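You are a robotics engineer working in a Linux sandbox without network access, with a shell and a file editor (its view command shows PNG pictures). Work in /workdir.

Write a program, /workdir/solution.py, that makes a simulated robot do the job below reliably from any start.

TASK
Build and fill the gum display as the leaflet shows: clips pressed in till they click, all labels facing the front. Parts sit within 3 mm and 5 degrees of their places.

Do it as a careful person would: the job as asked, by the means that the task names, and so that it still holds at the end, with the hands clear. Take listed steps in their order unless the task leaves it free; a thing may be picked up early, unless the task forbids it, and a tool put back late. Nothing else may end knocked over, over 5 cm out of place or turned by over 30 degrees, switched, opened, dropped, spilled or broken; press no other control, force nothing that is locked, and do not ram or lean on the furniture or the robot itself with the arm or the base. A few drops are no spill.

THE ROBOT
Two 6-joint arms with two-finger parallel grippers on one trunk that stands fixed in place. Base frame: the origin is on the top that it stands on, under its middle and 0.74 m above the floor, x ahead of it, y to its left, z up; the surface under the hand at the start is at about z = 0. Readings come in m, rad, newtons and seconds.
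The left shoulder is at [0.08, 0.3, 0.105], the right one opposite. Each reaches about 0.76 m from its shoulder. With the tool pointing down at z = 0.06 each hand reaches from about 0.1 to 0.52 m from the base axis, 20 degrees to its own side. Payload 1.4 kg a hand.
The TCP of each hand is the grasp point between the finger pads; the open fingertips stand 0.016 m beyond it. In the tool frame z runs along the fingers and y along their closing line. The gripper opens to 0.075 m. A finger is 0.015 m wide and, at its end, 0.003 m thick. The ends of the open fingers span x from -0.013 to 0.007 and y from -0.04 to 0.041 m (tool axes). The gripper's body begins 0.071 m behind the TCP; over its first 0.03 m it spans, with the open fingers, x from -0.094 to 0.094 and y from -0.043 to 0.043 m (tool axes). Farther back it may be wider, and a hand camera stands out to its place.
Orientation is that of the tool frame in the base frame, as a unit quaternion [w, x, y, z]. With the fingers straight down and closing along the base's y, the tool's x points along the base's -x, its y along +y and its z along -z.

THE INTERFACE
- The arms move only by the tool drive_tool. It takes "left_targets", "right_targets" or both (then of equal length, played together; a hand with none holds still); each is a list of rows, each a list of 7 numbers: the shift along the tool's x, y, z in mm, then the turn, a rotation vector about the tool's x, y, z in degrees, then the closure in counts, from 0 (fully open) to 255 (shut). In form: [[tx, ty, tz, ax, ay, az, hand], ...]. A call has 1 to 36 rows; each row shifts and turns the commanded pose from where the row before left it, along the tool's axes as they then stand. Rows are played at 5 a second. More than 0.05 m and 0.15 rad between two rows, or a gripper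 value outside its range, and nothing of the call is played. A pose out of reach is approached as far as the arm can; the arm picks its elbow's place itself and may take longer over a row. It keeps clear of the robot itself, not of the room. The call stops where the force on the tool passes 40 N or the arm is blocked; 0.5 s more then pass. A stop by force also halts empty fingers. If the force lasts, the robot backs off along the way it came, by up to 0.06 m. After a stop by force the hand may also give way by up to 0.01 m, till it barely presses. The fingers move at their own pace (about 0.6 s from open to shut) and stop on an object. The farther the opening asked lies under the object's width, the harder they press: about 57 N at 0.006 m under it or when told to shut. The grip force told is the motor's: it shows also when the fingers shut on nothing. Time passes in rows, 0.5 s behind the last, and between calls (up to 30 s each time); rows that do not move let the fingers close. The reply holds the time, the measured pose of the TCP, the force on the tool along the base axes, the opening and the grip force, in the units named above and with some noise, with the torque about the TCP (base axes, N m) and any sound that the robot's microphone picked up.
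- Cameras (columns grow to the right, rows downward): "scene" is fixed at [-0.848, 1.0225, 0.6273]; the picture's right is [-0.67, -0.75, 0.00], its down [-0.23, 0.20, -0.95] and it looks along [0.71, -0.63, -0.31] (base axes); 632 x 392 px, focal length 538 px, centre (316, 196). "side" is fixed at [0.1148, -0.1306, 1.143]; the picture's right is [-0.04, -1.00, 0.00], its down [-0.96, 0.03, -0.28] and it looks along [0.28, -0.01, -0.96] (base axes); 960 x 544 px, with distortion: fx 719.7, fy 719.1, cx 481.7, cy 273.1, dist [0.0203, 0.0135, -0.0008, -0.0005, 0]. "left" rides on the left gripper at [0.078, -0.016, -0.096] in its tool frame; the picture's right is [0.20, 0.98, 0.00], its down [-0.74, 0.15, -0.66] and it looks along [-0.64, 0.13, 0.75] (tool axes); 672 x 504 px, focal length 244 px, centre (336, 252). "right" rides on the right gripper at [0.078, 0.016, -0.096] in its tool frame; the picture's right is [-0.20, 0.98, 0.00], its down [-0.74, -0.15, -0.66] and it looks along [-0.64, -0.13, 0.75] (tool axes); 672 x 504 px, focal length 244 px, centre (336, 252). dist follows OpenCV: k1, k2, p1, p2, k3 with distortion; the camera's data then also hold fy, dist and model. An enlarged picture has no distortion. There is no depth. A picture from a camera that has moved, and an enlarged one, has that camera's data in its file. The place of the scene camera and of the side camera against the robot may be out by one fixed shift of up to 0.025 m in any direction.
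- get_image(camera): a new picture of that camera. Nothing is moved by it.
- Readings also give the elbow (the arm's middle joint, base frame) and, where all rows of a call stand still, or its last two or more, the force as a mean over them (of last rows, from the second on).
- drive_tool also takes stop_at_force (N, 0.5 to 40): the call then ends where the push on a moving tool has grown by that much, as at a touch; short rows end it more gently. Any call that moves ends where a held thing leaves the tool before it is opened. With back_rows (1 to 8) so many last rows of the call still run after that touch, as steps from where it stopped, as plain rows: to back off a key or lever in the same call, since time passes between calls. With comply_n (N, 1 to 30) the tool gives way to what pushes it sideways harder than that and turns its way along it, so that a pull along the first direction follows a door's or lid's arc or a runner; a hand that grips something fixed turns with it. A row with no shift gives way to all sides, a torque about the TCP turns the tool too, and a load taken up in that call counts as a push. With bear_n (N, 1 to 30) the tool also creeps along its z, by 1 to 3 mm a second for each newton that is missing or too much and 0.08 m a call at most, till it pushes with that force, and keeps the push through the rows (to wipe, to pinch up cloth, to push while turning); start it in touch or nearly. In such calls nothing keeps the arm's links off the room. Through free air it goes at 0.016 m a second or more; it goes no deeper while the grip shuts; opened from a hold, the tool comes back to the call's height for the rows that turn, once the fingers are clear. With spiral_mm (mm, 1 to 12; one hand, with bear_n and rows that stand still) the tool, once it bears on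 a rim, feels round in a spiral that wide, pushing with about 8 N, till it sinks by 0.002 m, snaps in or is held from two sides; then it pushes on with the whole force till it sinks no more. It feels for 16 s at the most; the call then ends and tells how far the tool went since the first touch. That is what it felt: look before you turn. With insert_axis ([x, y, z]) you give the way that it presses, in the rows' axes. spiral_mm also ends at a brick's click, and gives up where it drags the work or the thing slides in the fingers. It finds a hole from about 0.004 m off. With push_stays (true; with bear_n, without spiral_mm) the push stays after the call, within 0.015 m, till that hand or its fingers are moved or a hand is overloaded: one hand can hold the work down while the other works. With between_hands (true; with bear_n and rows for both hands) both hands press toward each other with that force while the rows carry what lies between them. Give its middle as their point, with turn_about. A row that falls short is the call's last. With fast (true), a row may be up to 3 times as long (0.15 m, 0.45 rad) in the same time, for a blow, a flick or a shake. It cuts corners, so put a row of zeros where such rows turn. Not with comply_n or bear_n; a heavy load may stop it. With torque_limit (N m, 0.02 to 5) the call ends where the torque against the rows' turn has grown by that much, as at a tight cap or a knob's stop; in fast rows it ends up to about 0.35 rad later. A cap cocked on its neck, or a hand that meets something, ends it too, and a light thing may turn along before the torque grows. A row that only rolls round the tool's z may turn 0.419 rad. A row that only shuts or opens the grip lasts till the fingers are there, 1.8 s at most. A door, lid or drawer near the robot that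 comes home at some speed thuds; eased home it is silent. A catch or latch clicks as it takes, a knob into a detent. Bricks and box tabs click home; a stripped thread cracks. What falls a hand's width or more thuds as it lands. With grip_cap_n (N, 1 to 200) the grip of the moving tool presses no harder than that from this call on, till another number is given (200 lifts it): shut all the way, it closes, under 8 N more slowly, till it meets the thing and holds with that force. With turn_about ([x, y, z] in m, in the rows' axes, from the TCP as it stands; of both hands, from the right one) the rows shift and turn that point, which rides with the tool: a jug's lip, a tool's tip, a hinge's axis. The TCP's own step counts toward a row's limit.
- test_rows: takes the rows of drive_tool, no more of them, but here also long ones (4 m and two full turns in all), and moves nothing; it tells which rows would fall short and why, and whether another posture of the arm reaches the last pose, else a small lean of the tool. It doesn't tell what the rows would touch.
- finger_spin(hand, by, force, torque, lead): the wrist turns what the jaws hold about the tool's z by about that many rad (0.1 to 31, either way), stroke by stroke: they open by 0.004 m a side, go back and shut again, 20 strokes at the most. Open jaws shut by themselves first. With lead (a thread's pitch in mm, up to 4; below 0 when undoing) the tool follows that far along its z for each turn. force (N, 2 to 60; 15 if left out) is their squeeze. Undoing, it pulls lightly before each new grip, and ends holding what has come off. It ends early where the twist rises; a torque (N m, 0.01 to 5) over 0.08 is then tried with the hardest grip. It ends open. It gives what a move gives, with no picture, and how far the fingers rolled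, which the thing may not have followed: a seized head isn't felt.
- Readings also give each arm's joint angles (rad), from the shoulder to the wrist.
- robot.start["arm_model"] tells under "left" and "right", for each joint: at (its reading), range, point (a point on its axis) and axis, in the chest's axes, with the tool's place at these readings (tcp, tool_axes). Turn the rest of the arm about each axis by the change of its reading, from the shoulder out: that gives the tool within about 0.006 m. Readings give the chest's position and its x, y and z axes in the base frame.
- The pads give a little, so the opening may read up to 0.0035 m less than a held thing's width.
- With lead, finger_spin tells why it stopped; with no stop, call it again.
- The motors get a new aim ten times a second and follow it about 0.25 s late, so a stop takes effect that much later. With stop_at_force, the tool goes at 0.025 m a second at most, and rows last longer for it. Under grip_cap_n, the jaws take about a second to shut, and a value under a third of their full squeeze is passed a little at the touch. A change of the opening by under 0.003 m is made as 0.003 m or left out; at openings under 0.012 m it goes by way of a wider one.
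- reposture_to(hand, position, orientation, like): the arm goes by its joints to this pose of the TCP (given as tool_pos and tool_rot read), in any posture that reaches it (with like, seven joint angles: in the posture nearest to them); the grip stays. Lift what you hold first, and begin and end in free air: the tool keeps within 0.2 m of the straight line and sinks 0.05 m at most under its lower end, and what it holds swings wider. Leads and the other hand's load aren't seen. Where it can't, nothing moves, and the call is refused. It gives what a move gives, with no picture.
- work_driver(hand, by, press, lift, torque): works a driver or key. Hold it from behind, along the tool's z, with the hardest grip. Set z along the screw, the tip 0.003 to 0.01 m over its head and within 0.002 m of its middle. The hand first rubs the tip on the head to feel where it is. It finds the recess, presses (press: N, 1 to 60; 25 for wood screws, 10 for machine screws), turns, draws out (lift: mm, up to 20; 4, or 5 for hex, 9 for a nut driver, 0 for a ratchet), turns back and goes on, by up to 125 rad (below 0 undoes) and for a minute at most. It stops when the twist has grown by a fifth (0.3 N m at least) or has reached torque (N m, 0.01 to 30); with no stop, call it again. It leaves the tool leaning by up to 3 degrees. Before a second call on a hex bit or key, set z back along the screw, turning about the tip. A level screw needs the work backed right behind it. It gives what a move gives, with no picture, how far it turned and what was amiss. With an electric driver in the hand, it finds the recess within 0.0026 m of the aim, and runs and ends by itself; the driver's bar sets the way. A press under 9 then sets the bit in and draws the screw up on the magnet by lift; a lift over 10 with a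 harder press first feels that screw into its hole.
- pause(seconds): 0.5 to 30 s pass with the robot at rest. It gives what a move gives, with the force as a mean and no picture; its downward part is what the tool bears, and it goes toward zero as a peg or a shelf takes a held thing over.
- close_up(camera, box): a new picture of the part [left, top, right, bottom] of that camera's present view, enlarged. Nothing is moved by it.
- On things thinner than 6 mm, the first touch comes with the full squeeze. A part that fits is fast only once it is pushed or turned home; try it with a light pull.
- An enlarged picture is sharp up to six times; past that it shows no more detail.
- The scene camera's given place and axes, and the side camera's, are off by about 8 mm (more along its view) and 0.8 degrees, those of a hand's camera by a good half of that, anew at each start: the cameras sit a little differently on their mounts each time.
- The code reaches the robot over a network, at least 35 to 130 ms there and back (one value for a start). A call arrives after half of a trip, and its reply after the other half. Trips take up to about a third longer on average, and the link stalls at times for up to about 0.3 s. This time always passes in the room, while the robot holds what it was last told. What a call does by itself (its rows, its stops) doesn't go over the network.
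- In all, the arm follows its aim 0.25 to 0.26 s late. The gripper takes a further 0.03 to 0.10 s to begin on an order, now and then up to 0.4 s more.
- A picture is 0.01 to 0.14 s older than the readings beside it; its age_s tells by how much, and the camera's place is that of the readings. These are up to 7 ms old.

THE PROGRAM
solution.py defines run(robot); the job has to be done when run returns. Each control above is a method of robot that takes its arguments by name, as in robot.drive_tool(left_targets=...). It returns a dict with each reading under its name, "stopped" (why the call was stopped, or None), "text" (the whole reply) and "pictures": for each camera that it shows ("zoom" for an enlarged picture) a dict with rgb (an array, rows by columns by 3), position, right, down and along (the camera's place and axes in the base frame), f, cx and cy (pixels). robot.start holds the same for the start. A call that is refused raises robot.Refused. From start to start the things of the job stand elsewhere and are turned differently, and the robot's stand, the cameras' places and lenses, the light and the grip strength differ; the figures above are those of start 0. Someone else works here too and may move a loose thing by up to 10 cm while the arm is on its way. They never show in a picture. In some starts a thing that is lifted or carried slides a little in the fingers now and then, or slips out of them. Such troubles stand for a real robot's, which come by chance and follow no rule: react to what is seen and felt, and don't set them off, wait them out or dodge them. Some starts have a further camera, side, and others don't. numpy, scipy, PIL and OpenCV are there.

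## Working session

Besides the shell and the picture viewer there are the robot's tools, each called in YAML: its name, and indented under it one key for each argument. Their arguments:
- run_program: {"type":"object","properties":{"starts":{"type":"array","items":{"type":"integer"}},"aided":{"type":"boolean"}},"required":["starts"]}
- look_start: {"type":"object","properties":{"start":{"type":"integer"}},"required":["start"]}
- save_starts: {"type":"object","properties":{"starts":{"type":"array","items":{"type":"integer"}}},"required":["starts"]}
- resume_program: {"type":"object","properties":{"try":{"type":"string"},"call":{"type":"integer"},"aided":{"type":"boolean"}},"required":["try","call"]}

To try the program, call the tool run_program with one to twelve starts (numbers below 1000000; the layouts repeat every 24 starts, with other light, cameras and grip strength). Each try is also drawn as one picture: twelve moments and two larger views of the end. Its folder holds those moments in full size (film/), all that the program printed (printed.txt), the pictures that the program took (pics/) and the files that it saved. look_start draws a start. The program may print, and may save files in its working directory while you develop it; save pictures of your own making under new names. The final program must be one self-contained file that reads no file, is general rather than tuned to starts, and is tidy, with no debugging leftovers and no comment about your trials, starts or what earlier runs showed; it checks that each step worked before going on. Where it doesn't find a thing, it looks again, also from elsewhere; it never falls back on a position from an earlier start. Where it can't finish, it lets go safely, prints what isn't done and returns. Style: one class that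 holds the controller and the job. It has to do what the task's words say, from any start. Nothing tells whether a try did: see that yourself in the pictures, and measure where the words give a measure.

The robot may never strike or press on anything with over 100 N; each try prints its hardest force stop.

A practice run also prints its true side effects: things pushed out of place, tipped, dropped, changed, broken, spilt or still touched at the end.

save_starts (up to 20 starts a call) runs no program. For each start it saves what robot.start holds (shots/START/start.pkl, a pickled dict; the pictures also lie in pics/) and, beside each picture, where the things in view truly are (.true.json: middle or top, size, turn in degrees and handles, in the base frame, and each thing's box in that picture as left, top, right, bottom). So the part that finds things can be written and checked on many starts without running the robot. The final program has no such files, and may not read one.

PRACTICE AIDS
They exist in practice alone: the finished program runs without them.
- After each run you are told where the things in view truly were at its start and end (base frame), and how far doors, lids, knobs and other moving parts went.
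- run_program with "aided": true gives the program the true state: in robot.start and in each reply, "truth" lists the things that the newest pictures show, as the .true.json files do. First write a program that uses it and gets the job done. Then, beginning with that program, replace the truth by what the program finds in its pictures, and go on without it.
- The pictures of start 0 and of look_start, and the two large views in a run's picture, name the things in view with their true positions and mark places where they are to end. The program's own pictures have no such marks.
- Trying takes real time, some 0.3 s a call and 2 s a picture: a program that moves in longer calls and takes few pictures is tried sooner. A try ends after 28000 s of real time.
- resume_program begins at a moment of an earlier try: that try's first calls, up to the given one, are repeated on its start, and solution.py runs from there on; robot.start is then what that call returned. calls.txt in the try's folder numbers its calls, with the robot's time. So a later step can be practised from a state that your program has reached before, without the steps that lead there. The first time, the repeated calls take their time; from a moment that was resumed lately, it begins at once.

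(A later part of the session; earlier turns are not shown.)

```bash
cd /workdir && sed -n 481,953p src/i_job.py
```

```text
        if best > 0.2:
            thing.pose = found

    def glance(self, arm, thing):
        """Follows a part and its neighbours on the table in a wide picture; tells whether it was still in place."""
        view, centre = self.look(arm), centre_of(thing)
        for each in sorted(filter(self.on_table, self.loose()), key=lambda each: each is thing):
            if norm(centre_of(each) - centre) < 0.2:
                self.follow(each, [view])
        return norm(centre_of(thing) - centre) < 0.03

    def inspect(self, arm, thing):
        """Takes a close look at a loose part; from elsewhere again if it does not show."""
        kind, before, views, prior = thing.kind, [], [], spread([4, 4, 2], [1, 1, 4])
        self.make_way(arm)
        for count in range(4):
            self.go_and_see(arm, thing, before)
            if not self.glance(arm, thing) and not count:
                continue
            view = self.look(arm, centre_of(thing) + (corners_of(thing) - centre_of(thing)) * (1.6 if views else 1))
            views.append(view)
            self.cover([view], thing, self.over_base(thing) and self.base)
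            guesses = likeliest(*match(kind, [view], centre_of(thing)), 5) if self.on_table(thing) else [thing.pose] * 4
            fit, lie = self.fit(view, thing, prior, guesses), spread([20, 20, 1.2], [1, 1, 20])
            if fit.quality < GOOD_FIT + 0.1 and len(views) > 1:
                other = self.fit_tumbled(views, thing)
                if other.quality > max(fit.quality, GOOD_FIT) + 0.1:
                    fit, lie = other, spread(10, 10)
            if fit.quality > GOOD_FIT and kind.name.endswith(("sign", "ticket")):
                ahead = print_ahead(Record(kind=kind, pose=fit.pose), view)
                if ahead < -0.1:
                    fit = self.fit(view, thing, prior, [fit.pose @ turn(2, np.pi)] * 3)
                elif ahead < 0.1 and (kind.name != "sign" or self.on_table(thing)):
                    continue
            if fit.quality > GOOD_FIT + 0.07 * (len(views) == 1):
                thing.pose = weighed(fit, lie, kind.shape.centre).pose
                return
        self.lost.append(thing)
        raise RuntimeError(f"the {kind.name} is not where it was")

    def check(self, arm, place, limit, in_view=False):
        """Looks whether a pot or the sign sits in its place, from elsewhere again while that is in doubt.

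        A part that is off by more than the limit counts as loose again.
        """
        thing, before, seen = place.thing, [], False
        play = spread(0.7, 1) if place.depth else spread([2.5, 2.5, 0.3], [0.4, 0.4, 5])
        known = Record(pose=inv(self.base.pose) @ thing.pose, covariance=play)
        for count in range(3):
            if count or not in_view:
                self.make_way(arm)
                self.go_and_see(arm, thing, before)
            found = self.measure(arm, thing, spread(2.5, [1, 1, 2 if place.depth else 5]))
            if found:
                known, seen = blend(known, self.against_base(arm, thing, found), thing.kind.shape.centre), True
                thing.pose = self.base.pose @ known.pose
                doubt = np.sqrt(np.diag(known.covariance) / np.diag(spread(3, 5))).max()
                if self.misfit(thing, place) + 2 * doubt < limit + 0.3:
                    break
        if not seen or self.misfit(thing, place) > limit:
            place.thing = None

    def check_base(self):
        """Looks whether the base has been moved, and follows it."""
        arm, before = self.arms[OTHER[self.holder().hand]] if self.holder() else self.nearer_arm(self.base), []
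        self.make_way(arm)
        for _ in range(3):
            self.go_and_see(arm, self.base, before)
            view = self.look(arm)
            for steps in (np.zeros((3, 6)), self.rng.normal(0, [0.05, 0.05, 0, 0, 0, 0.2], (60, 6))):
                fit = self.fit(view, self.base, spread([12, 12, 2], [0.5, 0.5, 4]), nudge(self.base.pose, steps))
                if fit.quality > GOOD_FIT + 0.15:
                    return self.move_base(fit.pose, 1)
        raise RuntimeError("the base is not in sight")

    # ------------------------------------------------------------ planning

    def grip_costs(self, arm, grips, thing, T, place=None):
        """What it costs to take or leave a part at pose T with each grip; infinite where that cannot be done."""
        holds = stacked(grips, "pose")
        tools, backs = T @ holds, T @ holds @ stacked(grips, "back")
        lift = shift(self.base.pose[:3, :3] @ ENTRY if place else thing.kind.lift - 0.018 * Z)
        costs = reach_costs(arm, tools, backs, lift @ tools)
        for width in np.unique(stacked(grips, "width")[np.isfinite(costs)]):
            chosen = np.isfinite(costs) & (stacked(grips, "width") == width)
            q = np.linspace(*inverse(arm.root, np.array([tools[chosen], backs[chosen]])), 3).reshape(-1, 6)
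            opening = width + (RELEASE_PLAY if place else GRIP_PLAY)
            whole, others = self.space(arm, opening, [thing]), self.space(arm, opening, [thing, self.base])
            whole.floor, others.floor = apply(T, thing.kind.shape.corners)[:, 2].min(), -0.015
            free = np.where(room(whole, q) > 0.001, room(others, q), 0)
            costs[chosen] += crowding(free.reshape(3, -1).min(0))
        if place:
            costs += 25 * max(norm((T - arm.root)[:2, 3]) - 0.42, 0)
        if place and place.clips:
            chosen = np.isfinite(costs)
            q = inverse(arm.root, tools[chosen])
            lean = PRESS_FORCES[-1] * lean_per_newton(arm.root, q, inv(holds[chosen])[:, :3, 3])
            costs[chosen] += 3 * norm(lean[:, 3:]) + 20 * (0.03 - slack(read_joints(arm.errors, q) + lean)).clip(0)
        return np.where(stacked(grips, "seats") | (not place), costs, np.inf)

    def room_for(self, thing, poses):
        obstacles = FIXTURES + obstacles_of(self.other_things(thing))
        return clearance(apply(poses, thing.kind.points[::3]), 0, obstacles, enough=0.08)

    def free_stations(self, thing):
        """The costs of the grips at the stations on the table, where there is room for the part."""
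        stations = thing.kind.stations
        return stations.table_costs + np.float32(2 * crowding(self.room_for(thing, stations.table) - 0.02))[:, None]

    def meeting(self, thing, costs, *hands):
        """The best station in the air at which two (arm, grip) can both hold a part, or None."""
        air = thing.kind.stations.air
        costs = costs + 8 * (0.2 - norm(air[:, :2, 3] - self.base.pose[:2, 3])).clip(0)
        for T in air[np.argsort(costs)[:min(40, np.isfinite(costs).sum())]]:
            ways = [inverse(arm.root, T @ grip.pose @ shift(np.outer([0, 0.6, 1.3], grip.back[:3, 3])))
                    for arm, grip in hands]
            fine = all(slack(read_joints(arm.errors, q)).min() > 0.03 for (arm, _), q in zip(hands, ways))
            for (arm, grip), q, (other, its_grip), its_q in zip(hands, ways, hands[::-1], ways[::-1]):
                space = self.space(arm, grip.width + GRIP_PLAY, [thing], apply(inv(grip.pose), thing.kind.points))
                fine = fine and room(space, q).min() > ROOM
                space.tool, space.obstacles = tool_balls(grip.width + GRIP_PLAY), []
                space.other = arm_balls(other.root, its_q[0], tool_balls(its_grip.width))
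                fine = fine and room(space, q).min() > 0.003
                space.tool = HAND_BALLS
                fine = fine and room(space, q).min() > 0.012
            if fine:
                return T
        return None

    def plan(self, thing, place):
        """The first step of the cheapest way to bring a part to its place, or None if there is no way.

        A step names the arm and its grip, and where the part goes: into its place, to the taker or onto the table.
        """
        def costs_at(*where):
            return np.concatenate([self.grip_costs(arm, [grip for each, grip in hands if each is arm], thing, *where)
                                   for arm in arms])

        kind, arms = thing.kind, list(self.arms.values())
        hands = [(arm, grip) for arm in arms for grip in kind.grips]
        holder = self.holder()
        if holder:
            held = next(k for k, (arm, grip) in enumerate(hands) if arm is holder and grip is holder.grip.pattern)
            hands[held] = holder, holder.grip
            start = np.where(np.arange(len(hands)) == held, 0, np.inf)
        else:
            start = costs_at(thing.pose)
        goals = place.pose @ kind.twins
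        finish = np.array([costs_at(self.base.pose @ goal, place) for goal in goals])
        if holder:
            finish[:, held] += 2 * holder.grip.faults
        holding = np.array([grip.cost for _, grip in hands])
        table, pairs = self.free_stations(thing), kind.stations.pair_costs.copy()
        for _ in range(150):
            chain, cost = cheapest_chain(start, finish.min(0), holding, table, pairs)
            if not np.isfinite(cost):
                break
            steps = []
            for (this, station), (then, _) in zip(chain, chain[1:]):
                if station is None:
                    T = self.meeting(thing, kind.stations.air_costs[:, [this, then]].sum(1), hands[this], hands[then])
                    steps.append(Record(action="pass", pose=T, taker=hands[then]) if T is not None else None)
                    if T is None:
                        pairs[this, then] = np.inf
                else:
                    T = kind.stations.table[station]
                    possible = np.isfinite(costs_at(T))
                    table[station, ~possible] = np.inf
                    steps.append(Record(action="rest", pose=T) if possible[[this, then]].all() else None)
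            steps.append(Record(action="seat", pose=goals[finish[:, chain[-1][0]].argmin()]))
            if all(steps):
                steps[0].arm, steps[0].grip = hands[chain[0][0]]
                steps[0].cost = cost
                return steps[0]
        return None

    def improvise(self, thing):
        """An arm and a skewed grip for a part that none of the usual grips reaches, or None."""
        best, choice = np.inf, None
        for arm, count in product(self.arms.values(), range(16)):
            tools, costs, patterns = skewed(thing, self.rng)
            within = np.flatnonzero(np.isfinite(reach_costs(arm, tools)))[:300 * (1 + count)]
            chosen = within[np.argsort(costs[within])[:300]]
            if len(chosen):
                grips = [Record(**{**vars(patterns[k]), "pose": inv(thing.pose) @ tools[k]}) for k in chosen]
                costs = costs[chosen] + self.grip_costs(arm, grips, thing, thing.pose)
                if costs.min() < best:
                    best, choice = costs.min(), (arm, grips[costs.argmin()])
        return choice

    def hindrance(self, thing):
        """The neighbour that keeps the hands from a part, or None."""
        things = self.things
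        near = sorted(filter(self.on_table, self.loose()), key=lambda each: norm(centre_of(each) - centre_of(thing)))
        for each in near[:5]:
            self.things = self.other_things(each)
            freed = each is not thing and self.improvise(thing)
            self.things = things
            if freed:
                return each
        return None

    # ------------------------------------------------------------ handling the parts

    def grasp(self, arm, thing, grip, standoff=0.0):
        """Comes up to a part, looks at it once more and closes the fingers on it; less deep again if they jam."""
        arm.asked_opening = grip.width + GRIP_PLAY
        grip.pattern.cost += FAILURE_COST
        self.travel(arm, self.posture(arm, thing.pose @ grip.pose @ grip.back @ shift(-standoff * Z)))
        found = self.measure(arm, thing, spread([1.8, 1.8, 1.2], [0.7, 0.7, 1]))
        if not found:
            raise RuntimeError(f"the {thing.kind.name} is not where it should be")
        T = found.pose @ grip.pose
        self.slide(arm, T @ grip.back @ shift(0.013 * Z))
        self.settle(arm, T, np.array([FINGER_TIP * Z]), 1.2 * MM, (1, 0.6, 0.6, 0.6))
        arm.grip = Record(**{**vars(grip), "pose": aligned(inv(found.pose) @ self.tool(arm), grip, thing.kind), "faults": 0})
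        self.set_opening(arm, 0)
        if standoff and arm.opening > grip.width + 2.5 * MM:
            self.set_opening(arm, grip.width + GRIP_PLAY)
            self.slide(arm, T @ shift(-0.006 * Z), shake=0.6)
            self.set_opening(arm, 0)
        if not self.holds(arm) or arm.opening > grip.width + (2.5 if grip.pattern is grip else 6) * MM:
            self.let_go(arm)
            raise RuntimeError(f"the fingers did not get the {thing.kind.name}")
        arm.load = thing
        grip.pattern.cost -= FAILURE_COST

    def holds(self, arm):
        return arm.opening > max(arm.grip.width - 5 * MM, EMPTY)

    def holder(self):
        return next((arm for arm in self.arms.values() if arm.load), None)

    def let_go(self, arm):
        """Takes the push off the held part, opens and backs away from it."""
        arm.load, arm.trim = None, np.zeros(6)
        self.drive(arm, paced([arm.aim, arm.q], 0.02))
        self.set_opening(arm, max(arm.opening, arm.grip.width) + RELEASE_PLAY)
        self.slide(arm, self.tool(arm) @ arm.grip.back)

    def lift(self, arm):
        q = raised(self.present_space(arm), true_joints(arm.errors, arm.q), arm.load.kind.lift[2])
        self.settle(arm, forward(arm.root, q), np.zeros((1, 3)), 7 * MM, (0, 1, 1))
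        self.measure_load(arm)

    def hand_over(self, giver, T, taker, grip):
        thing = giver.load
        self.travel(giver, self.posture(giver, T @ giver.grip.pose))
        self.measure_load(giver)
        found = self.attempt(self.go_and_see, taker, thing, []) and self.measure(taker, thing, spread(3, 1.5))
        if found:
            thing.pose, giver.grip.pose = found.pose, inv(found.pose) @ self.tool(giver)
        self.grasp(taker, thing, grip, 0.008)
        self.let_go(giver)
        self.park(giver)
        self.measure_load(taker)

    def set_down(self, arm, T):
        thing, tool = arm.load, T @ arm.grip.pose
        self.travel(arm, self.posture(arm, shift(thing.kind.lift) @ tool))
        self.slide(arm, shift(0.008 * Z) @ tool)
        self.slide(arm, shift(-0.001 * Z) @ tool, 1.0)
        self.let_go(arm)
        thing.pose = T

    def gauge(self, arm, helper, goal):
        """How the held part stands to its goal on the base, by its own hand's camera and by the helper's.

        It tells the tool's pose with the part home, how far the corners of the part's sole are off, and how surely.
        """
        thing, sole, centre = arm.load, arm.load.kind.sole, arm.load.kind.shape.centre
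        found = self.against_base(arm, thing, self.measure_load(arm))
        second = helper and self.measure(helper, thing, spread(3, 1.5))
        if second:
            found = blend(found, self.against_base(helper, thing, second), centre)
        doubts = [carried(found.covariance, goal[:3, :3] @ (corner - centre))[:2, :2].trace() for corner in sole]
        in_hand = inv(self.tool(arm)) @ self.base.pose @ found.pose
        return Record(home=self.base.pose @ goal @ inv(in_hand), sole=apply(in_hand, sole),
                      off=apply(found.pose, sole) - apply(goal, sole), doubt=max(doubts) ** 0.5)

    def lower(self, arm, place, state):
        """Brings the held part just over its place, and then down till it has entered or touches."""
        tolerance = np.array([0.7, 0.7, 2]) * MM
        self.settle(arm, shift((place.depth + 0.003) * Z) @ state.home, state.sole, tolerance, [0.6] * 5, 0.8)
        entered = shift(max(place.depth - 0.006, 0 if place.depth else -0.001) * Z) @ state.home
        self.slide(arm, entered, step=0.004)
        if place.depth:
            self.press(arm, entered, 3)

    def press_home(self, arm, place, state):
        """Brings a part that has entered to the bottom, and a clip on till it clicks."""
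        self.slide(arm, state.home, step=0.005)
        for force in PRESS_FORCES if place.clips else (4,):
            off = (apply(self.tool(arm), state.sole) - apply(state.home, state.sole)).mean(0)
            if self.clicked or norm(off[:2]) > 0.008:
                break
            self.press(arm, shift(min(off[2], 0) * Z) @ state.home, force)

    def insert(self, arm, place, goal):
        """Brings the held part into its place; the other hand's camera helps where its own sees too little."""
        thing, other, helper, before = arm.load, self.arms[OTHER[arm.hand]], None, []
        if self.misfit(thing, place) > NEARLY:
            self.travel(arm, self.posture(arm, self.base.pose @ shift(ENTRY) @ goal @ arm.grip.pose))
        state = self.gauge(arm, helper, goal)
        for count in range(9):
            if count % 3 == 2 or state.doubt > BLIND or not before and (count or state.doubt > DOUBT):
                mouth = apply(self.base.pose @ goal, thing.kind.sole) + place.depth * Z
                helper = other if self.attempt(self.go_and_see, other, thing, before, mouth) else None
            if state.doubt < BLIND:
                self.slide(arm, shift((place.depth + 0.009) * Z) @ state.home, shake=0.8)
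            blind, state = state.doubt > BLIND, self.gauge(arm, helper, goal)
            if blind or state.doubt > BLIND:
                continue
            self.lower(arm, place, state)
            state = self.gauge(arm, helper, goal)
            highest = max(place.depth - 1.5 * MM, 2.2 * MM)
            entered = state.off[:, 2].max() < highest and norm(state.off[:, :2]).max() < 1.1 * MM + state.doubt
            if entered and place.depth:
                self.attempt(self.press_home, arm, place, state)
            if self.clicked or entered and not place.clips:
                return
        arm.grip.pattern.cost += FAILURE_COST
        arm.grip.faults += 1
        raise RuntimeError(f"the {thing.kind.name} does not go into its place")

    def seat(self, arm, place, goal):
        """Sets the held part into its place and leaves it there, if it has clicked or is seen to be in."""
        thing, self.clicked = arm.load, False
        if not self.attempt(self.insert, arm, place, goal) and not self.clicked:
            raise self.trouble
        place.thing, thing.pose = thing, self.base.pose @ goal
        self.let_go(arm)
        if not place.clips:
            self.check(arm, place, 0.7, thing.kind.is_pot)

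    # ------------------------------------------------------------ the job

    def pick(self, place):
        """Takes up the handiest part for a place or, where that cannot be got at, a neighbour that is in the way."""
        if self.lost or self.missing():
            self.look_round()
        things = [thing for thing in self.loose() if thing.kind is place.kind]
        if not things:
            raise RuntimeError(f"no {place.kind.name} is in sight")
        plans = [(self.plan(thing, place), thing) for thing in list(filter(self.over_base, things)) or things]
        step, thing = min(plans, key=lambda item: item[0].cost if item[0] else np.inf)
        self.inspect(step.arm if step else self.nearer_arm(thing), thing)
        step = self.plan(thing, place)
        choice = (step.arm, step.grip) if step else self.improvise(thing)
        if not choice:
            thing = self.hindrance(thing)
            choice = thing and self.improvise(thing)
        if not choice:
            raise RuntimeError(f"the {place.kind.name} cannot be got at")
        arm, grip = choice
        self.make_way(arm)
        self.grasp(arm, thing, grip)
        if not step or step.action != "seat" or self.misfit(thing, place) > NEARLY:
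            self.lift(arm)

    def advance(self, place):
        """Takes up a part for a place, and seats it or leaves it where it can be taken better."""
        if not self.holder():
            self.pick(place)
        for _ in range(5):
            arm = self.holder()
            if not arm:
                break
            step = self.plan(arm.load, place) if arm.load.kind is place.kind else None
            if not step:
                self.put_away(arm)
            elif step.action == "pass":
                self.hand_over(arm, step.pose, *step.taker)
            elif step.action == "rest":
                self.set_down(arm, step.pose)
            else:
                self.seat(arm, place, step.pose)

    def recover(self):
        """Gets the hands clear after a step has gone wrong; a part stays in hand unless its grip keeps failing."""
        for arm in sorted(self.arms.values(), key=lambda arm: bool(arm.load)):
            if arm.load:
                self.set_opening(arm, 0)
                if not self.holds(arm):
                    self.things, arm.load = self.other_things(arm.load), None
            elif not arm.asked_opening:
                self.attempt(self.let_go, arm)
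            if not arm.load:
                arm.asked_opening = max(arm.asked_opening, RELEASE_PLAY)
                self.park(arm)
        arm = self.holder()
        if arm:
            arm.grip.faults += 1
            self.attempt(self.lift, arm)
            if arm.grip.faults >= (9 if arm.load.kind.name == "sign" else 3):
                self.attempt(self.put_away, arm)
        self.check_base()

    def put_away(self, arm):
        """Sets the held part down on a free spot of the table, as level as its grip allows."""
        thing, kind, count = arm.load, arm.load.kind, 8000
        where = self.rng.uniform([0.1, -0.7, 0], [0.55, 0.7, 0], (count, 3))
        lying = turn(2, self.rng.uniform(0, 2 * np.pi, count), where) @ self.rng.choice(kind.stances, count)
        tilts = self.rng.normal(0, [0.3, 0.3, 0], (count, 3)) * self.rng.integers(2, size=(count, 1))
        poses = pose(rot(tilts), where) @ shift(-where) @ lying
        poses[:, 2, 3] -= apply(poses, kind.points)[..., 2].min(1)
        hand, tools = tool_balls(arm.grip.width + GRIP_PLAY), poses @ arm.grip.pose
        costs = reach_costs(arm, tools, shift(kind.lift) @ tools, tools @ arm.grip.back) + 12 * norm(tilts)
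        costs += 8 * crowding(self.room_for(thing, lying)) + 5 * abs(norm(where - centre_of(thing)) - 0.2)
        costs += 10 * (norm(where - arm.root[:3, 3]) - 0.42).clip(0) + 8 * kind.is_pot * (lying[:, 2, 2] < 0.5)
        costs[(apply(tools, hand[:, :3])[..., 2] - hand[:, 3]).min(1) < 1.2 * MM] = np.inf
        for k in np.argsort(costs)[:150]:
            if np.isfinite(costs[k]) and self.grip_costs(arm, [arm.grip], thing, poses[k]) < 3:
                self.set_down(arm, poses[k])
                thing.pose = lying[k]
                return
        raise RuntimeError(f"there is no room to set the {kind.name} down")

    def prepare(self):
        for arm in self.arms.values():
            path = [arm.q, raised(self.space(arm, 0), arm.q, 0.07), np.r_[arm.q[0], -0.1, 1.5, 1.4, 0, arm.q[5]]]
            self.drive(arm, paced(path))
        for arm in self.arms.values():
            self.park(arm)
        views = self.survey(0.3 * bool(self.trouble))
        self.learn_cameras(views)
        self.find_base(views)
        self.find_fixtures(views)
        self.take_stock(views)
        for place in self.places:
            alike = [kind.stations for kind in self.kinds.values() if kind.stations and kind.shape is place.kind.shape]
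            place.kind.stations = alike[0] if alike else make_stations(place.kind, self.arms.values(), self.rng)

    def attempt(self, step, *arguments):
        """Takes a step and tells whether it worked."""
        try:
            step(*arguments)
        except (RuntimeError, ValueError, cv2.error, self.robot.Refused) as trouble:
            self.trouble = trouble
            return False
        return True

    def fill(self, places, limit):
        """Fills these places row by row and looks them over; tells whether all parts then sit within the limit."""
        while not all(place.thing for place in places):
            unfilled, holder = [place for place in places if not place.thing], self.holder()
            place = min((place for place in unfilled if place.row == unfilled[0].row),
                        key=lambda place: (bool(holder) and holder.load.kind is not place.kind, place.tries // 3))
            if place.tries == TRIES:
                return False
            place.tries += 1
            if not self.attempt(self.advance, place):
                any(self.attempt(self.recover) for _ in range(3))
            if all(place.thing for place in places):
                for place in places:
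                    if not place.clips:
                        self.attempt(self.check, self.nearer_arm(self.base), place, limit)
        return True

    def build(self):
        if any(self.attempt(self.prepare) for _ in range(3)) and self.fill(self.places[:-1], 0.75):
            self.fill(self.places, 0.95)
        for _ in range(3):
            if self.holder():
                self.attempt(self.put_away, self.holder())
            for arm in self.arms.values():
                self.attempt(self.make_way, arm)
        undone = [place.kind.name for place in self.places if not place.thing]
        print(f"Not done: {', '.join(undone)} ({self.trouble})." if undone else "The display is built and filled.")


def run(robot):
    DisplayBuilder(robot).build()
```

```bash
cd /workdir && cat src/b_shapes.py src/z_dev.py; cat lg.sh mk.sh
```

```text
# ---------------------------------------------------------------- shapes (built in mm)

def block(xs, ys, zs):
    return np.array(list(product(xs, ys, zs)), float)


def slab(length, width, low, high, x=0.0, y=0.0):
    return block((x - length / 2, x + length / 2), (y - width / 2, y + width / 2), (low, high))


FOOT_HEIGHT = 4.8


def foot(length, width, chamfer=1.2):
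    return np.r_[slab(length, width, chamfer, FOOT_HEIGHT), slab(length - 2 * chamfer, width - 2 * chamfer, 0, 0)[::2]]


def lathe(profile, sides=36):
    angles = np.arange(sides) * 2 * np.pi / sides
    return np.array([[r * np.cos(a), r * np.sin(a), z] for r, z in profile for a in angles])


def edge_samples(a, b, normals, spans, outward, kind, step, lift=(0, 0, 0)):
    """Rows of: point, tangent, two face normals, two face spans, outward, probe point, kind."""
    a, b = np.asarray(a, float), np.asarray(b, float)
    count = max(1, round(norm(b - a) / step))
    points = a + np.outer((np.arange(count) + 0.5) / count, b - a)
    fixed = np.r_[unit(b - a), np.ravel(normals), np.ravel(spans) * MM, unit(np.asarray(outward, float))]
    return np.c_[points * MM, np.tile(fixed, (count, 1)), (points + lift) * MM, np.full(count, kind)]


PLAIN, TINTED, BORDER, FLOOR = range(4)


def solid_edges(vertices, kind, step):
    """Edge samples of a convex solid."""
    hull = ConvexHull(vertices)
    rows = []
    for i, (corners, neighbours) in enumerate(zip(hull.simplices, hull.neighbors)):
        for k, j in enumerate(neighbours):
            faces = hull.equations[[i, j]]
            a, b = vertices[np.delete(corners, k)]
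            if j < i or faces[0, :3] @ faces[1, :3] > 0.9999 or norm(b - a) < 0.7 * step:
                continue
            along, spans = unit(b - a), []
            for face in faces:
                reach = vertices[abs(vertices @ face[:3] + face[3]) < 0.05] - a
                reach -= np.outer(reach @ along, along)
                spans.append(reach[norm(reach).argmax()])
            rows.append(edge_samples(a, b, faces[:, :3], spans, faces[:, :3].sum(0), kind, step))
    return rows


def print_edge(a, b, normal, outward, step=3):
    """Edge samples of the border of a printed patch."""
    wide = 20 * np.asarray(outward, float)
    return edge_samples(a, b, [normal, normal], [wide, wide], outward, BORDER, step, 0.5 * normal)


def hole_edges(x, y, length, width, top, depth, floor=True):
    rows = []
    for normal, along, reach, half in ((X, Y, length, width), (Y, X, width, length)):
        for wall in (normal, -normal):
            middle = np.array([x, y, top]) - wall * reach / 2
            a, b = middle - along * (half / 2 - 1), middle + along * (half / 2 - 1)
            down = -depth * Z
            rows.append(edge_samples(a, b, [Z, wall], [-20 * wall, down], -wall, BORDER, 4))
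            if floor:
                rows.append(edge_samples(a + down, b + down, [Z, wall], [10 * wall, -down], wall,
                                         FLOOR, 4, 3 * wall - down))
    return rows


def half_spaces(vertices):
    return np.unique(ConvexHull(vertices).equations.round(6), axis=0) * [1, 1, 1, MM]


def make_shape(tinted, plain=(), marks=(), step=3):
    """A union of convex solids; the tinted ones have the colour that the thing is known by."""
    solids = [*tinted, *plain]
    rows = list(marks)
    for k, solid in enumerate(solids):
        rows += solid_edges(solid, TINTED if k < len(tinted) else PLAIN, step)
    corners = np.concatenate(solids) * MM
    centre = (corners.min(0) + corners.max(0)) / 2
    return Record(edges=np.concatenate(rows), hulls=[half_spaces(s) for s in solids],
                  solids=[s * MM for s in solids], tinted=len(tinted), corners=corners, centre=centre,
                  radius=norm(corners - centre).max())


BASE_TOP = 14.0
POCKET_DEPTH = 4.7
SOCKET_TOP = 38.0
SOCKET_Y = 92.0
POST_X = (-66.0, 66.0)
LANE_X = {"mint": -66.0, "strawberry": 0.0, "lemon": 66.0}
DIVIDER_X = (-99.0, -33.0, 33.0, 99.0)
DIVIDER_Y, PUSHER_Y, RAIL_Y, TICKET_Y = 10.0, 59.0, -62.0, -90.0
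POT_Y = (19.75, -30.75)
POT_RADIUS = 23.0
LABEL_Z = (24.0, 55.2)
LABEL_HALF_ANGLE = 65.3 * DEG


def base_shape():
    pockets = [(x, DIVIDER_Y, 14, 120) for x in DIVIDER_X] + [(0, RAIL_Y, 212, 14)]
    pockets += [(x, *rest) for x in LANE_X.values() for rest in ((PUSHER_Y, 30, 24), (TICKET_Y, 48, 14))]
    marks = [row for x, y, length, width in pockets
             for row in hole_edges(x, y, length + 1.1, width + 1.1, BASE_TOP, POCKET_DEPTH)]
    marks += [row for x in POST_X for row in hole_edges(x, SOCKET_Y, 10.8, 10.8, SOCKET_TOP, 20, False)]
    sockets = [slab(18.8, 18.8, BASE_TOP, SOCKET_TOP, x, SOCKET_Y) for x in POST_X]
    return make_shape([slab(236, 212, 0, BASE_TOP), *sockets], marks=marks, step=4)


def divider_shape():
    radius = 7.8
    blade = np.array([[side * (60 - radius + radius * np.cos(a)), y, 40 - radius + radius * np.sin(a)]
                      for side in (-1, 1) for y in (-1.3, 1.3) for a in np.linspace(0, np.pi / 2, 5)])
    return make_shape([foot(120, 14), np.r_[blade, block((-60, 60), (-1.3, 1.3), [FOOT_HEIGHT])]])


def rail_shape():
    return make_shape([foot(212, 14), slab(212, 2.6, FOOT_HEIGHT, 26)])


def ticket_shape():
    return make_shape([foot(48, 14), slab(47.7, 3.4, FOOT_HEIGHT, 31, 0, 0.9)], step=2)


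def pusher_shape():
    coil = lathe([(8, -7), (8, 7)], 16)[:, [2, 0, 1]] + 13 * Z
    return make_shape([foot(30, 24), slab(29.7, 2.4, FOOT_HEIGHT, 58, 0, -10.8)], [coil], step=2)


def radial(angle):
    """Level directions at these angles from the front."""
    return np.stack([np.sin(angle), -np.cos(angle), 0 * angle], -1)


def pot_shape():
    marks, across = [], np.linspace(-1, 1, 15)
    for middle in (0, np.pi):
        out = radial(middle + across * LABEL_HALF_ANGLE)
        low = POT_RADIUS * out + np.outer(LABEL_Z[0] + 2 * np.sin(np.pi * across), Z)
        high = POT_RADIUS * out + LABEL_Z[1] * Z
        marks += [print_edge(low[k], high[k], out[k], across[k] * np.cross(Z, out[k]), 1.5) for k in (0, -1)]
        marks += [print_edge(line[k], line[k + 1], unit(out[k] + out[k + 1]), way)
                  for k in range(14) for line, way in ((low, -Z), (high, Z))]
    lid = lathe([(22.3, 59.3), (22.3, 74.5), (22.1, 75.25), (21.55, 75.8), (20.8, 76)])
    body = lathe([(19.6, 0), (21.3, 0.45), (22.55, 1.7), (POT_RADIUS, 3.4), (POT_RADIUS, 55.4), (21.8, 59.3)])
    return make_shape([lid], [body], marks)


def sign_shape():
    posts = [slab(10, 10, 0, 112, x) for x in POST_X]
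    xs = np.linspace(-95, 95, 41)
    wave = np.c_[xs, np.full(41, -2.0), 123.2 - 3.3 * np.sin(xs * 2 * np.pi / 95)]
    marks = [print_edge(a, b, -Y, -Z) for a, b in zip(wave, wave[1:])]
    return make_shape([slab(189.5, 0.4, 112, 170, 0, -1.8)], [slab(189.5, 3.6, 112, 170, 0, 0.2), *posts], marks)


def leaflet_shape():
    board = apply(turn(0, 55 * DEG, 3 * Z), block((-210, 210), (0, 297), (-3, 0)))
    return make_shape([board, block((-210, 210), (0, 150), (0, 3))], step=10)


FINGER_SECTIONS = ((15.7, 5.0, -6.7, 0, 2.85, 2.0), (-11.8, 6.4, -27.7, 0, 6.6, 5.0),
                   (-31.7, 6.2, -47.2, 1.8, 15.0, 12.0), (-51, 7.4, -92, 3.4, 27, 20), (-62, 7.5, -95, 3.6, 27, 20))


def finger_solids(opening, count=4):
    """Both fingers from their sections: z, the two ends in x, the inner face, the outer at each end."""
    solids = []
    for side in (1, -1):
        rings = [np.array([[x0, inner, z], [x1, inner, z], [x0, y0, z], [x1, y1, z]]) + Y * opening / MM / 2
                 for z, x0, x1, inner, y0, y1 in FINGER_SECTIONS[:count + 1]]
        solids += [np.r_[a, b] * [1, side, 1] for a, b in zip(rings, rings[1:])]
    return solids


def fingers_shape(opening):
    shape = make_shape(finger_solids(opening, 2), step=1)
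    height, slope = shape.edges[:, 2], shape.edges[:, 5]
    shape.edges, shape.centre = shape.edges[(height > -0.03) & ((abs(slope) > 0.1) | (height > 0))], np.zeros(3)
    return shape


def gripper_solids(opening):
    reach = max(44, opening / MM / 2 + 28)
    solids = [*finger_solids(opening), block((8, -95), (-reach, reach), (-62, -71)),
              block((8, -95), (-44, 44), (-71, -88)), block((-15, -73), (-29, 29), (-88, -200))]
    return [solid * MM for solid in solids]


def rest_poses(shape):
    """The ways in which a shape can lie on the table, with its centre over the origin."""
    weight = np.average([solid.mean(0) for solid in shape.solids], 0, [ConvexHull(s).volume for s in shape.solids])
    planes, poses = half_spaces(shape.corners / MM), []
    for plane in planes:
        normal = plane[:3]
        beneath = weight - normal * (normal @ weight + plane[3])
        along = unit(X - normal * normal[0]) if abs(normal[0]) < 0.9 else Z
        R = np.array([along, np.cross(along, normal), -normal])
        ring = beneath + 2.5 * MM * np.r_[R[:2], -R[:2]]
        if (ring @ planes[:, :3].T + planes[:, 3]).max() < 1e-6:
            poses.append(pose(R, [*-(R @ shape.centre)[:2], -plane[3]]))
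    return poses




# ======================= development hooks
import pickle,time,traceback,functools
np.set_printoptions(precision=2,suppress=True,linewidth=200)
U=np.r_[[1e3]*3,[180/np.pi]*3]
class Taped:
    def __init__(s,robot):
        s.known=[];s.fresh=[];s.robot=robot;s.start=robot.start;s.Refused=robot.Refused;s.n=0;s.t=0;s.wait=0;s.last=robot.start
        s.f=open('tape.pkl','wb') if getattr(robot,'offline',None) is not True else None;s.put('start',{},robot.start)
    def put(s,name,k,r):
        if s.f: pickle.dump((name,k,{**r,'pictures':{c:{a:b for a,b in p.items() if a!='rgb'} for c,p in (r.get('pictures') or {}).items()}}),s.f);s.f.flush()
    def __getattr__(s,name):
        def call(**k):
            t=time.time();s.n+=1
            try: r=getattr(s.robot,name)(**k)
            except s.Refused as e: s.put(name,k,{'refused':str(e)});raise
            s.wait+=time.time()-t;s.put(name,k,r);s.t=r.get('time_s',s.t)
            if 'left_opening' in r: s.last=r
            T=r.get('truth') or []
            for t in T.get('things',[]) if isinstance(T,dict) else T:
                if 'centre' not in t: continue
                same=[k for k in s.known if k['name']==t['name'] and norm(np.subtract(k['centre'],t['centre']))<.012]
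                if not any(norm(np.subtract(k['centre'],t['centre']))<.0012 and abs(k['yaw']-t['yaw'])<1.5 for k in same): s.fresh.append(t)
                s.known=[k for k in s.known if not any(k is x for x in same)]+[t]
            return r
        return call
def xyz(T): return '(%d,%d,%d y%d t%d)'%(*(T[:3,3]*1e3),np.arctan2(T[1,0],T[0,0])/DEG,np.arccos(np.clip(T[2,2],-1,1))/DEG)
def gname(g): T=g.pose;return 'tip(%d,%d,%d) dir%s w%d'%(*(apply(T,FINGER_TIP*Z)*1e3),T[:3,2].round(1),g.width*1e3)
def F(v): return '['+' '.join('%.1f'%x for x in np.ravel(v))+']'
class Dev(DisplayBuilder):
    def __init__(s,robot):
        s.log=open('log.txt','w');s.fits=open('fits.pkl','wb');s.t0=time.time();super().__init__(Taped(robot))
    def p(s,*a): print('%d %.0fs'%(s.robot.n,s.robot.t),*a,file=s.log,flush=True)
    def drive(s,arm,Q):
        return super().drive(arm,Q)
    def read(s,r):
        super().read(r)
        if 1:
            if r.get('stopped') or r.get('heard'): s.p('  !!',r.get('stopped'),r.get('heard'))
            extra=[l for l in r['text'].split('\n') if l and not l.startswith(('left_','right_','chest','time_s','heard','left joints allow','right joints allow'))]
            if extra!=getattr(s,'extra',None) and len(' '.join(extra))>30: s.p('  text',' '.join(extra)[:300])
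            s.extra=extra
    def travel(s,arm,q):
        super().travel(arm,q);e=abs(arm.q-arm.aim).max()/DEG
        if e>2.5: s.p('  LAG',arm.hand,(arm.q-arm.aim)/DEG)
    def fit(s,view,thing,prior,guesses=None):
        f=super().fit(view,thing,prior,guesses)
        if s.quiet is None: s.show(view,thing,f)
        else: s.quiet.append((view,thing,f))
        return f
    quiet=None
    def show(s,view,thing,f):
        sh=thing.kind.shape
        s.p('   fit',view.hand[0],thing.kind.name,'q%.2f'%f.quality,F(gap(f.pose,thing.pose,sh.centre)*U),'sd',F(np.sqrt(np.diag(f.covariance))*U))
        pickle.dump((s.robot.n,thing.kind.name,thing.pose,f.pose,f.quality,[(t.kind.name,t.pose) for t in s.things if t is not thing]),s.fits);s.fits.flush()
        im=view.rgb.astype(np.uint8)[...,::-1].copy()
        for u in outline(sh,f.pose,view,s.blockers(view,thing)).pixels: cv2.circle(im,tuple((u*8).round().astype(int)),7,(0,0,255),-1,cv2.LINE_AA,3)
        cv2.imwrite('fit_%04d_%s.jpg'%(s.robot.n,thing.kind.name.split()[-1]),im)
        return f
    def take_stock(s,views):
        super().take_stock(views);s.p('stock',len(s.things),*['%s%s'%(t.kind.name,xyz(t.pose)) for t in s.things]);s.p('errors',*[a.errors[:6]*ERROR_SPREAD[:6]/DEG for a in s.arms.values()])
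        pickle.dump([(t.kind.name,t.pose) for t in s.things],open('stock%d.pkl'%sum(bool(p.thing) for p in s.places),'wb'))
    def plan(s,thing,place):
        t=time.time();r=super().plan(thing,place)
        s.p(' plan',thing.kind.name,xyz(thing.pose),r and '%s %s %s %s cost %.1f'%(r.arm.hand,gname(r.grip),r.action,xyz(r.pose),r.cost),'%.1fs'%(time.time()-t));return r
    def settle(s,arm,T,points,*a):
        n=s.robot.n;super().settle(arm,T,points,*a);s.p('  settle',s.robot.n-n,F(gap(s.tool(arm),T,points.mean(0))*U))
    def press(s,arm,T,force):
        r=super().press(arm,T,force);s.p('  press',force,s.clicked,F(gap(arm.grip.pose@inv(T)@s.tool(arm)@inv(arm.grip.pose),np.eye(4))*U),s.robot.last[arm.hand+'_contact_force']);return r
    def set_opening(s,arm,w):
        super().set_opening(arm,w)
        if not w: s.p('  shut',arm.hand,'%.1f'%(arm.opening*1e3),s.robot.last[arm.hand+'_grip_force'])
    def grasp(s,arm,thing,grip,*a): s.p(' grasp',arm.hand,gname(grip));super().grasp(arm,thing,grip,*a)
    def advance(s,place):
        s.p('PLACE',place.kind.name,xyz(place.pose),'cpu %.0f'%(time.time()-s.t0-s.robot.wait))
        super().advance(place)
        s.p('DONE' if place.thing else 'RESTED',place.kind.name)
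    def find_base(s,views):
        global calibrate
        c0=calibrate
        def calibrate(arms,sightings,base):
            B=c0(arms,sightings,base);pickle.dump(({h:Record(hand=h,errors=a.errors,root=a.root,fingers=a.fingers,mount=a.mount,table=a.table) for h,a in arms.items()},sightings,B),open('sight.pkl','wb'));return B
        try: super().find_base(views)
        finally: calibrate=c0
    def attempt(s,*a):
        r=super().attempt(*a)
        if not r: e=s.trouble;s.p('TROUBLE',e,*dict.fromkeys(f.name for f in traceback.extract_tb(e.__traceback__)[1:]))
        return r
    def gauge(s,arm,helper,goal):
        r=super().gauge(arm,helper,goal);s.p('  GAUGE','H' if helper else '-',F(r.off.mean(0)*1e3),'maxxy %.1f maxz %.1f doubt %.1f'%(norm(r.off[:,:2]).max()*1e3,r.off[:,2].max()*1e3,r.doubt*1e3));return r
    def against_base(s,arm,thing,found):
        r=super().against_base(arm,thing,found);s.p('   rel',arm.hand[0],F(np.r_[r.pose[:3,3],Rotation.from_matrix(r.pose[:3,:3]).as_euler('zyx')[::-1]]*U),'sd',F(np.sqrt(np.diag(r.covariance))*U),'MOVED' if found.moved else '');return r
    def check(s,arm,place,*a):
        t=place.thing;super().check(arm,place,*a);s.p('  CHECK',t.kind.name,s.true_off(place),'%.2f'%s.misfit(t,place),bool(place.thing))
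    def true_off(s,place):
        K=s.robot.known;B=[t for t in K if 'base' in t['name']];w=place.kind.name.split()
        C=[t for t in K if all(x in t['name'] for x in w) and 'holder' not in t['name']]
        if not B or not C: return '-'
        G=turn(2,B[-1]['yaw']*DEG,np.array(B[-1]['centre'])*[1,1,0])@place.pose
        t=min(C[::-1],key=lambda t:norm(apply(inv(G),t['centre'])-place.kind.shape.centre)>.02)
        return 'true'+F(np.r_[(apply(inv(G),t['centre'])-place.kind.shape.centre)*1e3,(t['yaw']-np.arctan2(G[1,0],G[0,0])/DEG+90)%(180 if len(place.kind.twins)>1 else 360)-90,t['tilt']])
    def look(s,arm,around=None):
        v=super().look(arm,around)
        for t in s.robot.fresh:
            if s.base and not any(norm(s.tool(a)[:3,3]-t['centre'])<.11 and a.load and a.load.kind.name.split()[-1] in t['name'] for a in s.arms.values()):
                d=min([norm(centre_of(x)-t['centre']) for x in s.things if all(w in t['name'] for w in x.kind.name.split())],default=1)
                if d>.006 and len(s.things)>15 or 'base' in t['name']: s.p('  TRUTH',t['name'],t['centre'],t['yaw'],t['tilt'],'off %.0f'%(d*1e3))
        s.robot.fresh=[];return v
    def improvise(s,thing):
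        r=super().improvise(thing);s.p('FETCH',thing.kind.name,r and F(gap(r[1].pose,r[1].pattern.pose,FINGER_TIP*Z)*U));return r
    def put_away(s,arm): s.p('PUTAWAY');super().put_away(arm)
    def look_round(s): s.p('LOOKROUND',s.missing(),len(s.lost));super().look_round()
    def measure(s,arm,thing,*a):
        s.quiet=[];r=super().measure(arm,thing,*a);Q,s.quiet=s.quiet,None
        s.show(*Q[0])
        if len(Q)>1: s.show(*max(Q[1:],key=lambda q:q[2].quality));s.p('   wide',len(Q)-1,r and F(gap(r.pose,thing.pose,thing.kind.shape.centre)*U))
        return r
    def build(s):
        super().build();s.p('FINAL',*['%s %s'%(p.kind.name.split()[-1][:2],s.true_off(p)[4:]) for p in s.places if s.true_off(p)!='-'])
# lg.sh run from to [pattern]
awk -v a=$2 -v b=$3 '$1>=a && $1<=b' runs/$1/log.txt | grep -E "${4:-.}" | cut -d' ' -f1,3- | cut -c1-${W:-135}
cat src/a_geo.py src/b_shapes.py src/c_vision.py src/g_find.py src/d_cal.py src/e_space.py src/f_grips.py src/h_plan.py src/i_job.py "$@" > ${OUT:-solution.py}
```

View /workdir/runs/024_start8/film.png

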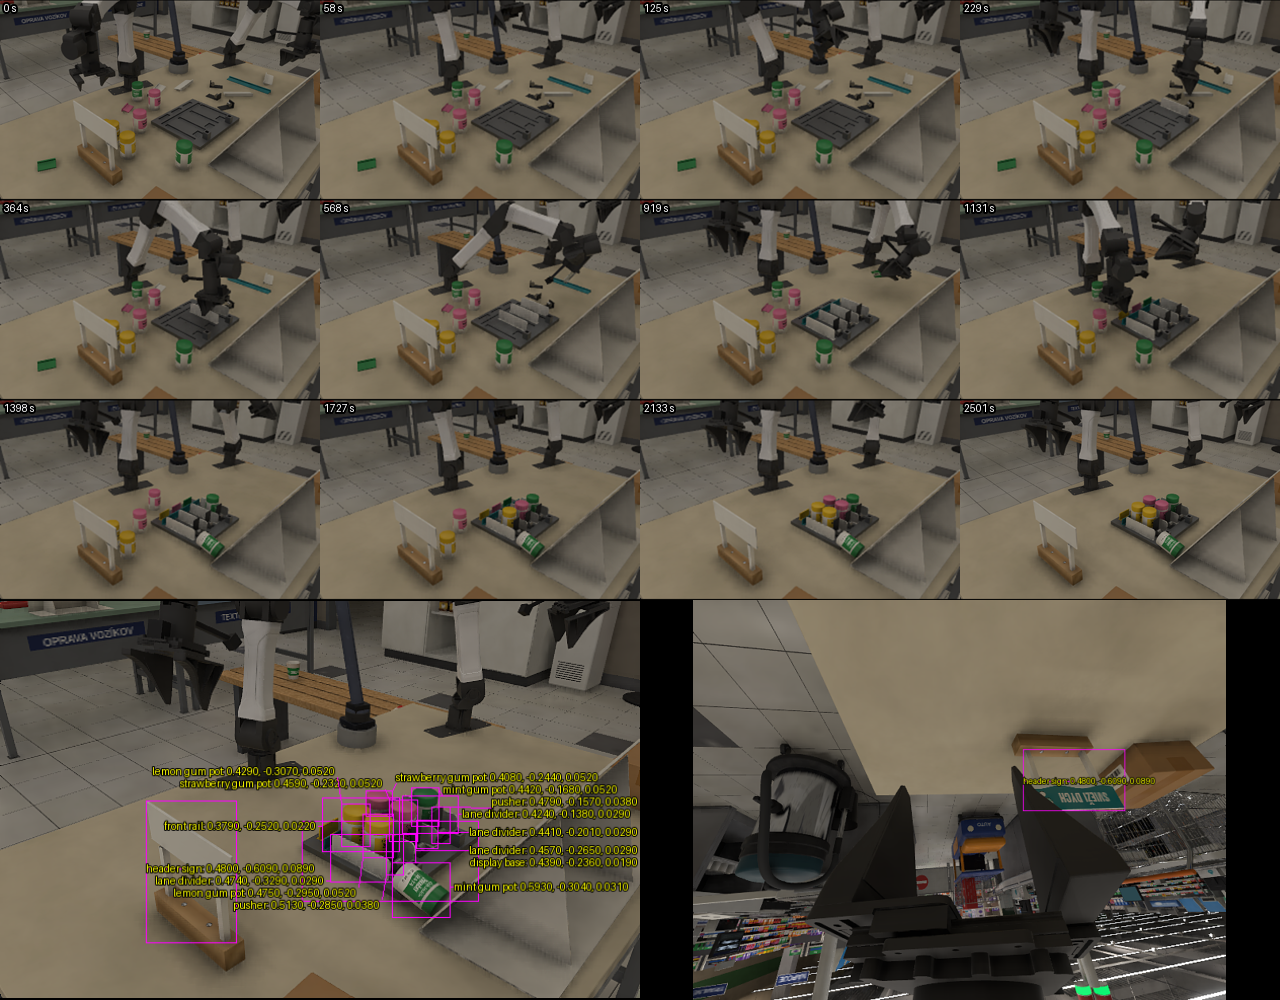

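```bash
cd /workdir && W=190 sh lg.sh 024_start8 795 1125 'PLACE|TROUBLE|TRUTH|!!|plan|grasp|shut|LOOK|CHECK|DONE|RESTED|text' | head -90; grep stock runs/024_start8/log.txt | sed -n 5,7p | cut -c1-1500
```

```text
799  plan mint pot (599,-404,0 y148 t0) right tip(-1,-2,61) dir[-0.3 -0.4 -0.9] w45 seat (-66,19,14 y180 t0) cost 1.3 0.2s
799  grasp right tip(-1,-2,61) dir[-0.3 -0.4 -0.9] w45
805   shut right 44.5 55.6
807  plan mint pot (600,-405,29 y145 t0) right tip(-1,-2,62) dir[-0.3 -0.4 -0.9] w45 seat (-66,19,14 y180 t0) cost 1.6 0.2s
808   !! stopped in row 5 (right hand): the held thing left the tool; the commanded pose is now the measured one None
808   text stopped in row 5 (right hand): the held thing left the tool; the commanded pose is now the measured one
809 TROUBLE the right arm was stopped: stopped in row 5 (right hand): the held thing left the tool; the commanded pose is now the measured one insert travel drive
809 TROUBLE the right arm was stopped: stopped in row 5 (right hand): the held thing left the tool; the commanded pose is now the measured one advance seat attempt insert travel drive
810   shut right 0.0 43.0
814   TRUTH mint gum pot [0.566, -0.386, 0.038] 111.0 0 off 395
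814 PLACE mint pot (-66,19,14 y0 t0) cpu 235
814 LOOKROUND ['mint pot'] 0
850  plan mint pot (179,-332,0 y0 t0) right tip(0,0,61) dir[ 0.1 -0.2 -1. ] w45 seat (-66,19,14 y180 t0) cost 1.9 0.2s
850  plan mint pot (566,-385,0 y29 t0) right tip(1,-2,61) dir[ 0.2 -0.4 -0.9] w45 seat (-66,19,14 y180 t0) cost 1.3 0.1s
853  plan mint pot (567,-384,0 y-67 t0) right tip(1,2,61) dir[ 0.3  0.4 -0.9] w45 seat (-66,19,14 y0 t0) cost 1.3 0.2s
853  grasp right tip(1,2,61) dir[ 0.3  0.4 -0.9] w45
858   shut right 44.5 56.3
860  plan mint pot (567,-387,29 y-68 t0) right tip(1,2,61) dir[ 0.2  0.4 -0.9] w45 seat (-66,19,14 y0 t0) cost 1.6 0.2s
861   !! stopped in row 6 (right hand): the held thing left the tool; the commanded pose is now the measured one None
861   text stopped in row 6 (right hand): the held thing left the tool; the commanded pose is now the measured one
862 TROUBLE the right arm was stopped: stopped in row 6 (right hand): the held thing left the tool; the commanded pose is now the measured one insert travel drive
862 TROUBLE the right arm was stopped: stopped in row 6 (right hand): the held thing left the tool; the commanded pose is now the measured one advance seat attempt insert travel drive
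863   shut right 0.0 43.0
867   TRUTH mint gum pot [0.593, -0.304, 0.031] 95.0 104 off 414
867 PLACE mint pot (-66,19,14 y0 t0) cpu 240
867 LOOKROUND ['mint pot'] 0
909  plan mint pot (179,-328,0 y0 t0) right tip(0,0,61) dir[ 0.1 -0.2 -1. ] w45 seat (-66,19,14 y180 t0) cost 1.8 0.2s
912  plan mint pot (180,-330,0 y44 t0) right tip(0,0,61) dir[-0.1 -0.2 -1. ] w45 seat (-66,19,14 y180 t0) cost 1.9 0.4s
912  grasp right tip(0,0,61) dir[-0.1 -0.2 -1. ] w45
917   shut right 44.5 55.8
919  plan mint pot (180,-331,30 y44 t0) right tip(0,0,61) dir[-0.1 -0.2 -1. ] w45 seat (-66,19,14 y180 t0) cost 1.6 0.2s
936   CHECK mint pot true[1.1 0.7 0.0 0.0 0.0] 0.29 True
936 DONE mint pot
936 PLACE strawberry pot (0,19,14 y0 t0) cpu 247
936 LOOKROUND ['mint pot'] 0
978  plan strawberry pot (384,-428,0 y14 t0) right tip(1,-2,61) dir[ 0.2 -0.4 -0.9] w45 seat (0,19,14 y180 t0) cost 1.4 0.2s
978  plan strawberry pot (274,-307,0 y0 t0) right tip(0,0,61) dir[ 0.1  0.2 -1. ] w45 seat (0,19,14 y0 t0) cost 1.4 0.2s
981  plan strawberry pot (276,-308,0 y-54 t0) right tip(0,0,61) dir[ 0.1  0.2 -1. ] w45 seat (0,19,14 y0 t0) cost 1.3 0.7s
981  grasp right tip(0,0,61) dir[ 0.1  0.2 -1. ] w45
986   shut right 44.5 56.1
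988  plan strawberry pot (271,-309,29 y-54 t0) right tip(0,0,61) dir[ 0.1  0.2 -1. ] w45 seat (0,19,14 y0 t0) cost 1.7 0.2s
1004   CHECK strawberry pot true[1.3 0.6 0.0 0.0 0.0] 0.07 True
1004 DONE strawberry pot
1004 PLACE lemon pot (66,19,14 y0 t0) cpu 256
1004 LOOKROUND ['mint pot'] 0
1046  plan lemon pot (403,-533,0 y165 t0) right tip(-1,2,61) dir[-0.2  0.4 -0.9] w45 seat (66,19,14 y0 t0) cost 1.6 0.2s
1046  plan lemon pot (479,-519,0 y14 t0) right tip(1,-2,61) dir[ 0.2 -0.4 -0.9] w45 seat (66,19,14 y180 t0) cost 1.6 0.2s
1049  plan lemon pot (401,-532,0 y132 t0) right tip(0,0,61) dir[-0.1 -0.2 -1. ] w45 seat (66,19,14 y180 t0) cost 1.4 0.2s
1049  grasp right tip(0,0,61) dir[-0.1 -0.2 -1. ] w45
1057   shut right 44.9 55.5
1059  plan lemon pot (401,-529,31 y132 t0) right tip(0,0,59) dir[-0.1 -0.2 -1. ] w45 seat (66,19,14 y180 t0) cost 1.7 0.1s
1078   CHECK lemon pot true[0.3 -0.2 0.0 -1.0 0.0] 0.31 True
1078 DONE lemon pot
1078 PLACE mint pot (-66,-30,14 y0 t0) cpu 264
1078 LOOKROUND ['mint pot'] 0
1120 TROUBLE no mint pot is in sight advance pick
1124 PLACE mint pot (-66,-30,14 y0 t0) cpu 267
1124 LOOKROUND ['mint pot'] 0
909 1356s stock 22 base(440,-236,0 y-75 t0) leaflet(578,-139,0 y-75 t0) carton(569,367,0 y105 t0) carton(790,-618,0 y112 t0) holder(483,-609,0 y-166 t0) sign(483,-609,3 y-166 t0) divider(458,-265,9 y14 t0) divider(424,-138,9 y14 t0) pusher(480,-157,9 y-75 t0) lemon ticket(370,-323,9 y-75 t0) strawberry pot(384,-428,0 y14 t0) strawberry ticket(353,-259,9 y-75 t0) pusher(514,-285,9 y-75 t0) rail(380,-252,9 y-75 t0) mint ticket(336,-196,9 y-75 t0) pusher(497,-221,9 y-75 t0) strawberry pot(274,-307,0 y0 t0) lemon pot(403,-533,0 y165 t0) mint pot(179,-328,0 y0 t0) lemon pot(479,-519,0 y14 t0) divider(441,-202,9 y14 t0) divider(475,-329,9 y14 t0)
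978 1461s stock 22 base(440,-236,0 y-74 t0) leaflet(578,-139,0 y-75 t0) carton(569,367,0 y105 t0) carton(790,-618,0 y112 t0) holder(483,-609,0 y-166 t0) sign(483,-609,3 y-166 t0) divider(459,-265,9 y15 t0) divider(424,-137,9 y15 t0) pusher(480,-156,9 y-74 t0) lemon ticket(371,-323,9 y-74 t0) strawberry pot(384,-428,0 y14 t0) strawberry ticket(353,-259,9 y-74 t0) pusher(514,-284,9 y-74 t0) rail(380,-252,9 y-74 t0) mint ticket(336,-195,9 y-74 t0) pusher(497,-220,9 y-74 t0) strawberry pot(274,-307,0 y0 t0) lemon pot(403,-533,0 y165 t0) mint pot(441,-167,13 y105 t0) lemon pot(479,-519,0 y14 t0) divider(441,-201,9 y15 t0) divider(476,-328,9 y15 t0)
1046 1559s stock 22 base(440,-236,0 y-74 t0) leaflet(578,-139,0 y-75 t0) carton(569,367,0 y105 t0) carton(790,-618,0 y112 t0) holder(483,-609,0 y-166 t0) sign(483,-609,3 y-166 t0) divider(458,-265,9 y15 t0) divider(424,-137,9 y15 t0) pusher(480,-156,9 y-74 t0) lemon ticket(370,-323,9 y-74 t0) strawberry pot(384,-428,0 y14 t0) strawberry ticket(353,-259,9 y-74 t0) pusher(514,-284,9 y-74 t0) rail(380,-252,9 y-74 t0) mint ticket(336,-195,9 y-74 t0) pusher(497,-220,9 y-74 t0) strawberry pot(459,-231,13 y-74 t0) lemon pot(403,-533,0 y165 t0) mint pot(441,-167,13 y105 t0) lemon pot(479,-519,0 y14 t0) divider(441,-201,9 y15 t0) divider(476,-329,9 y15 t0)
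```

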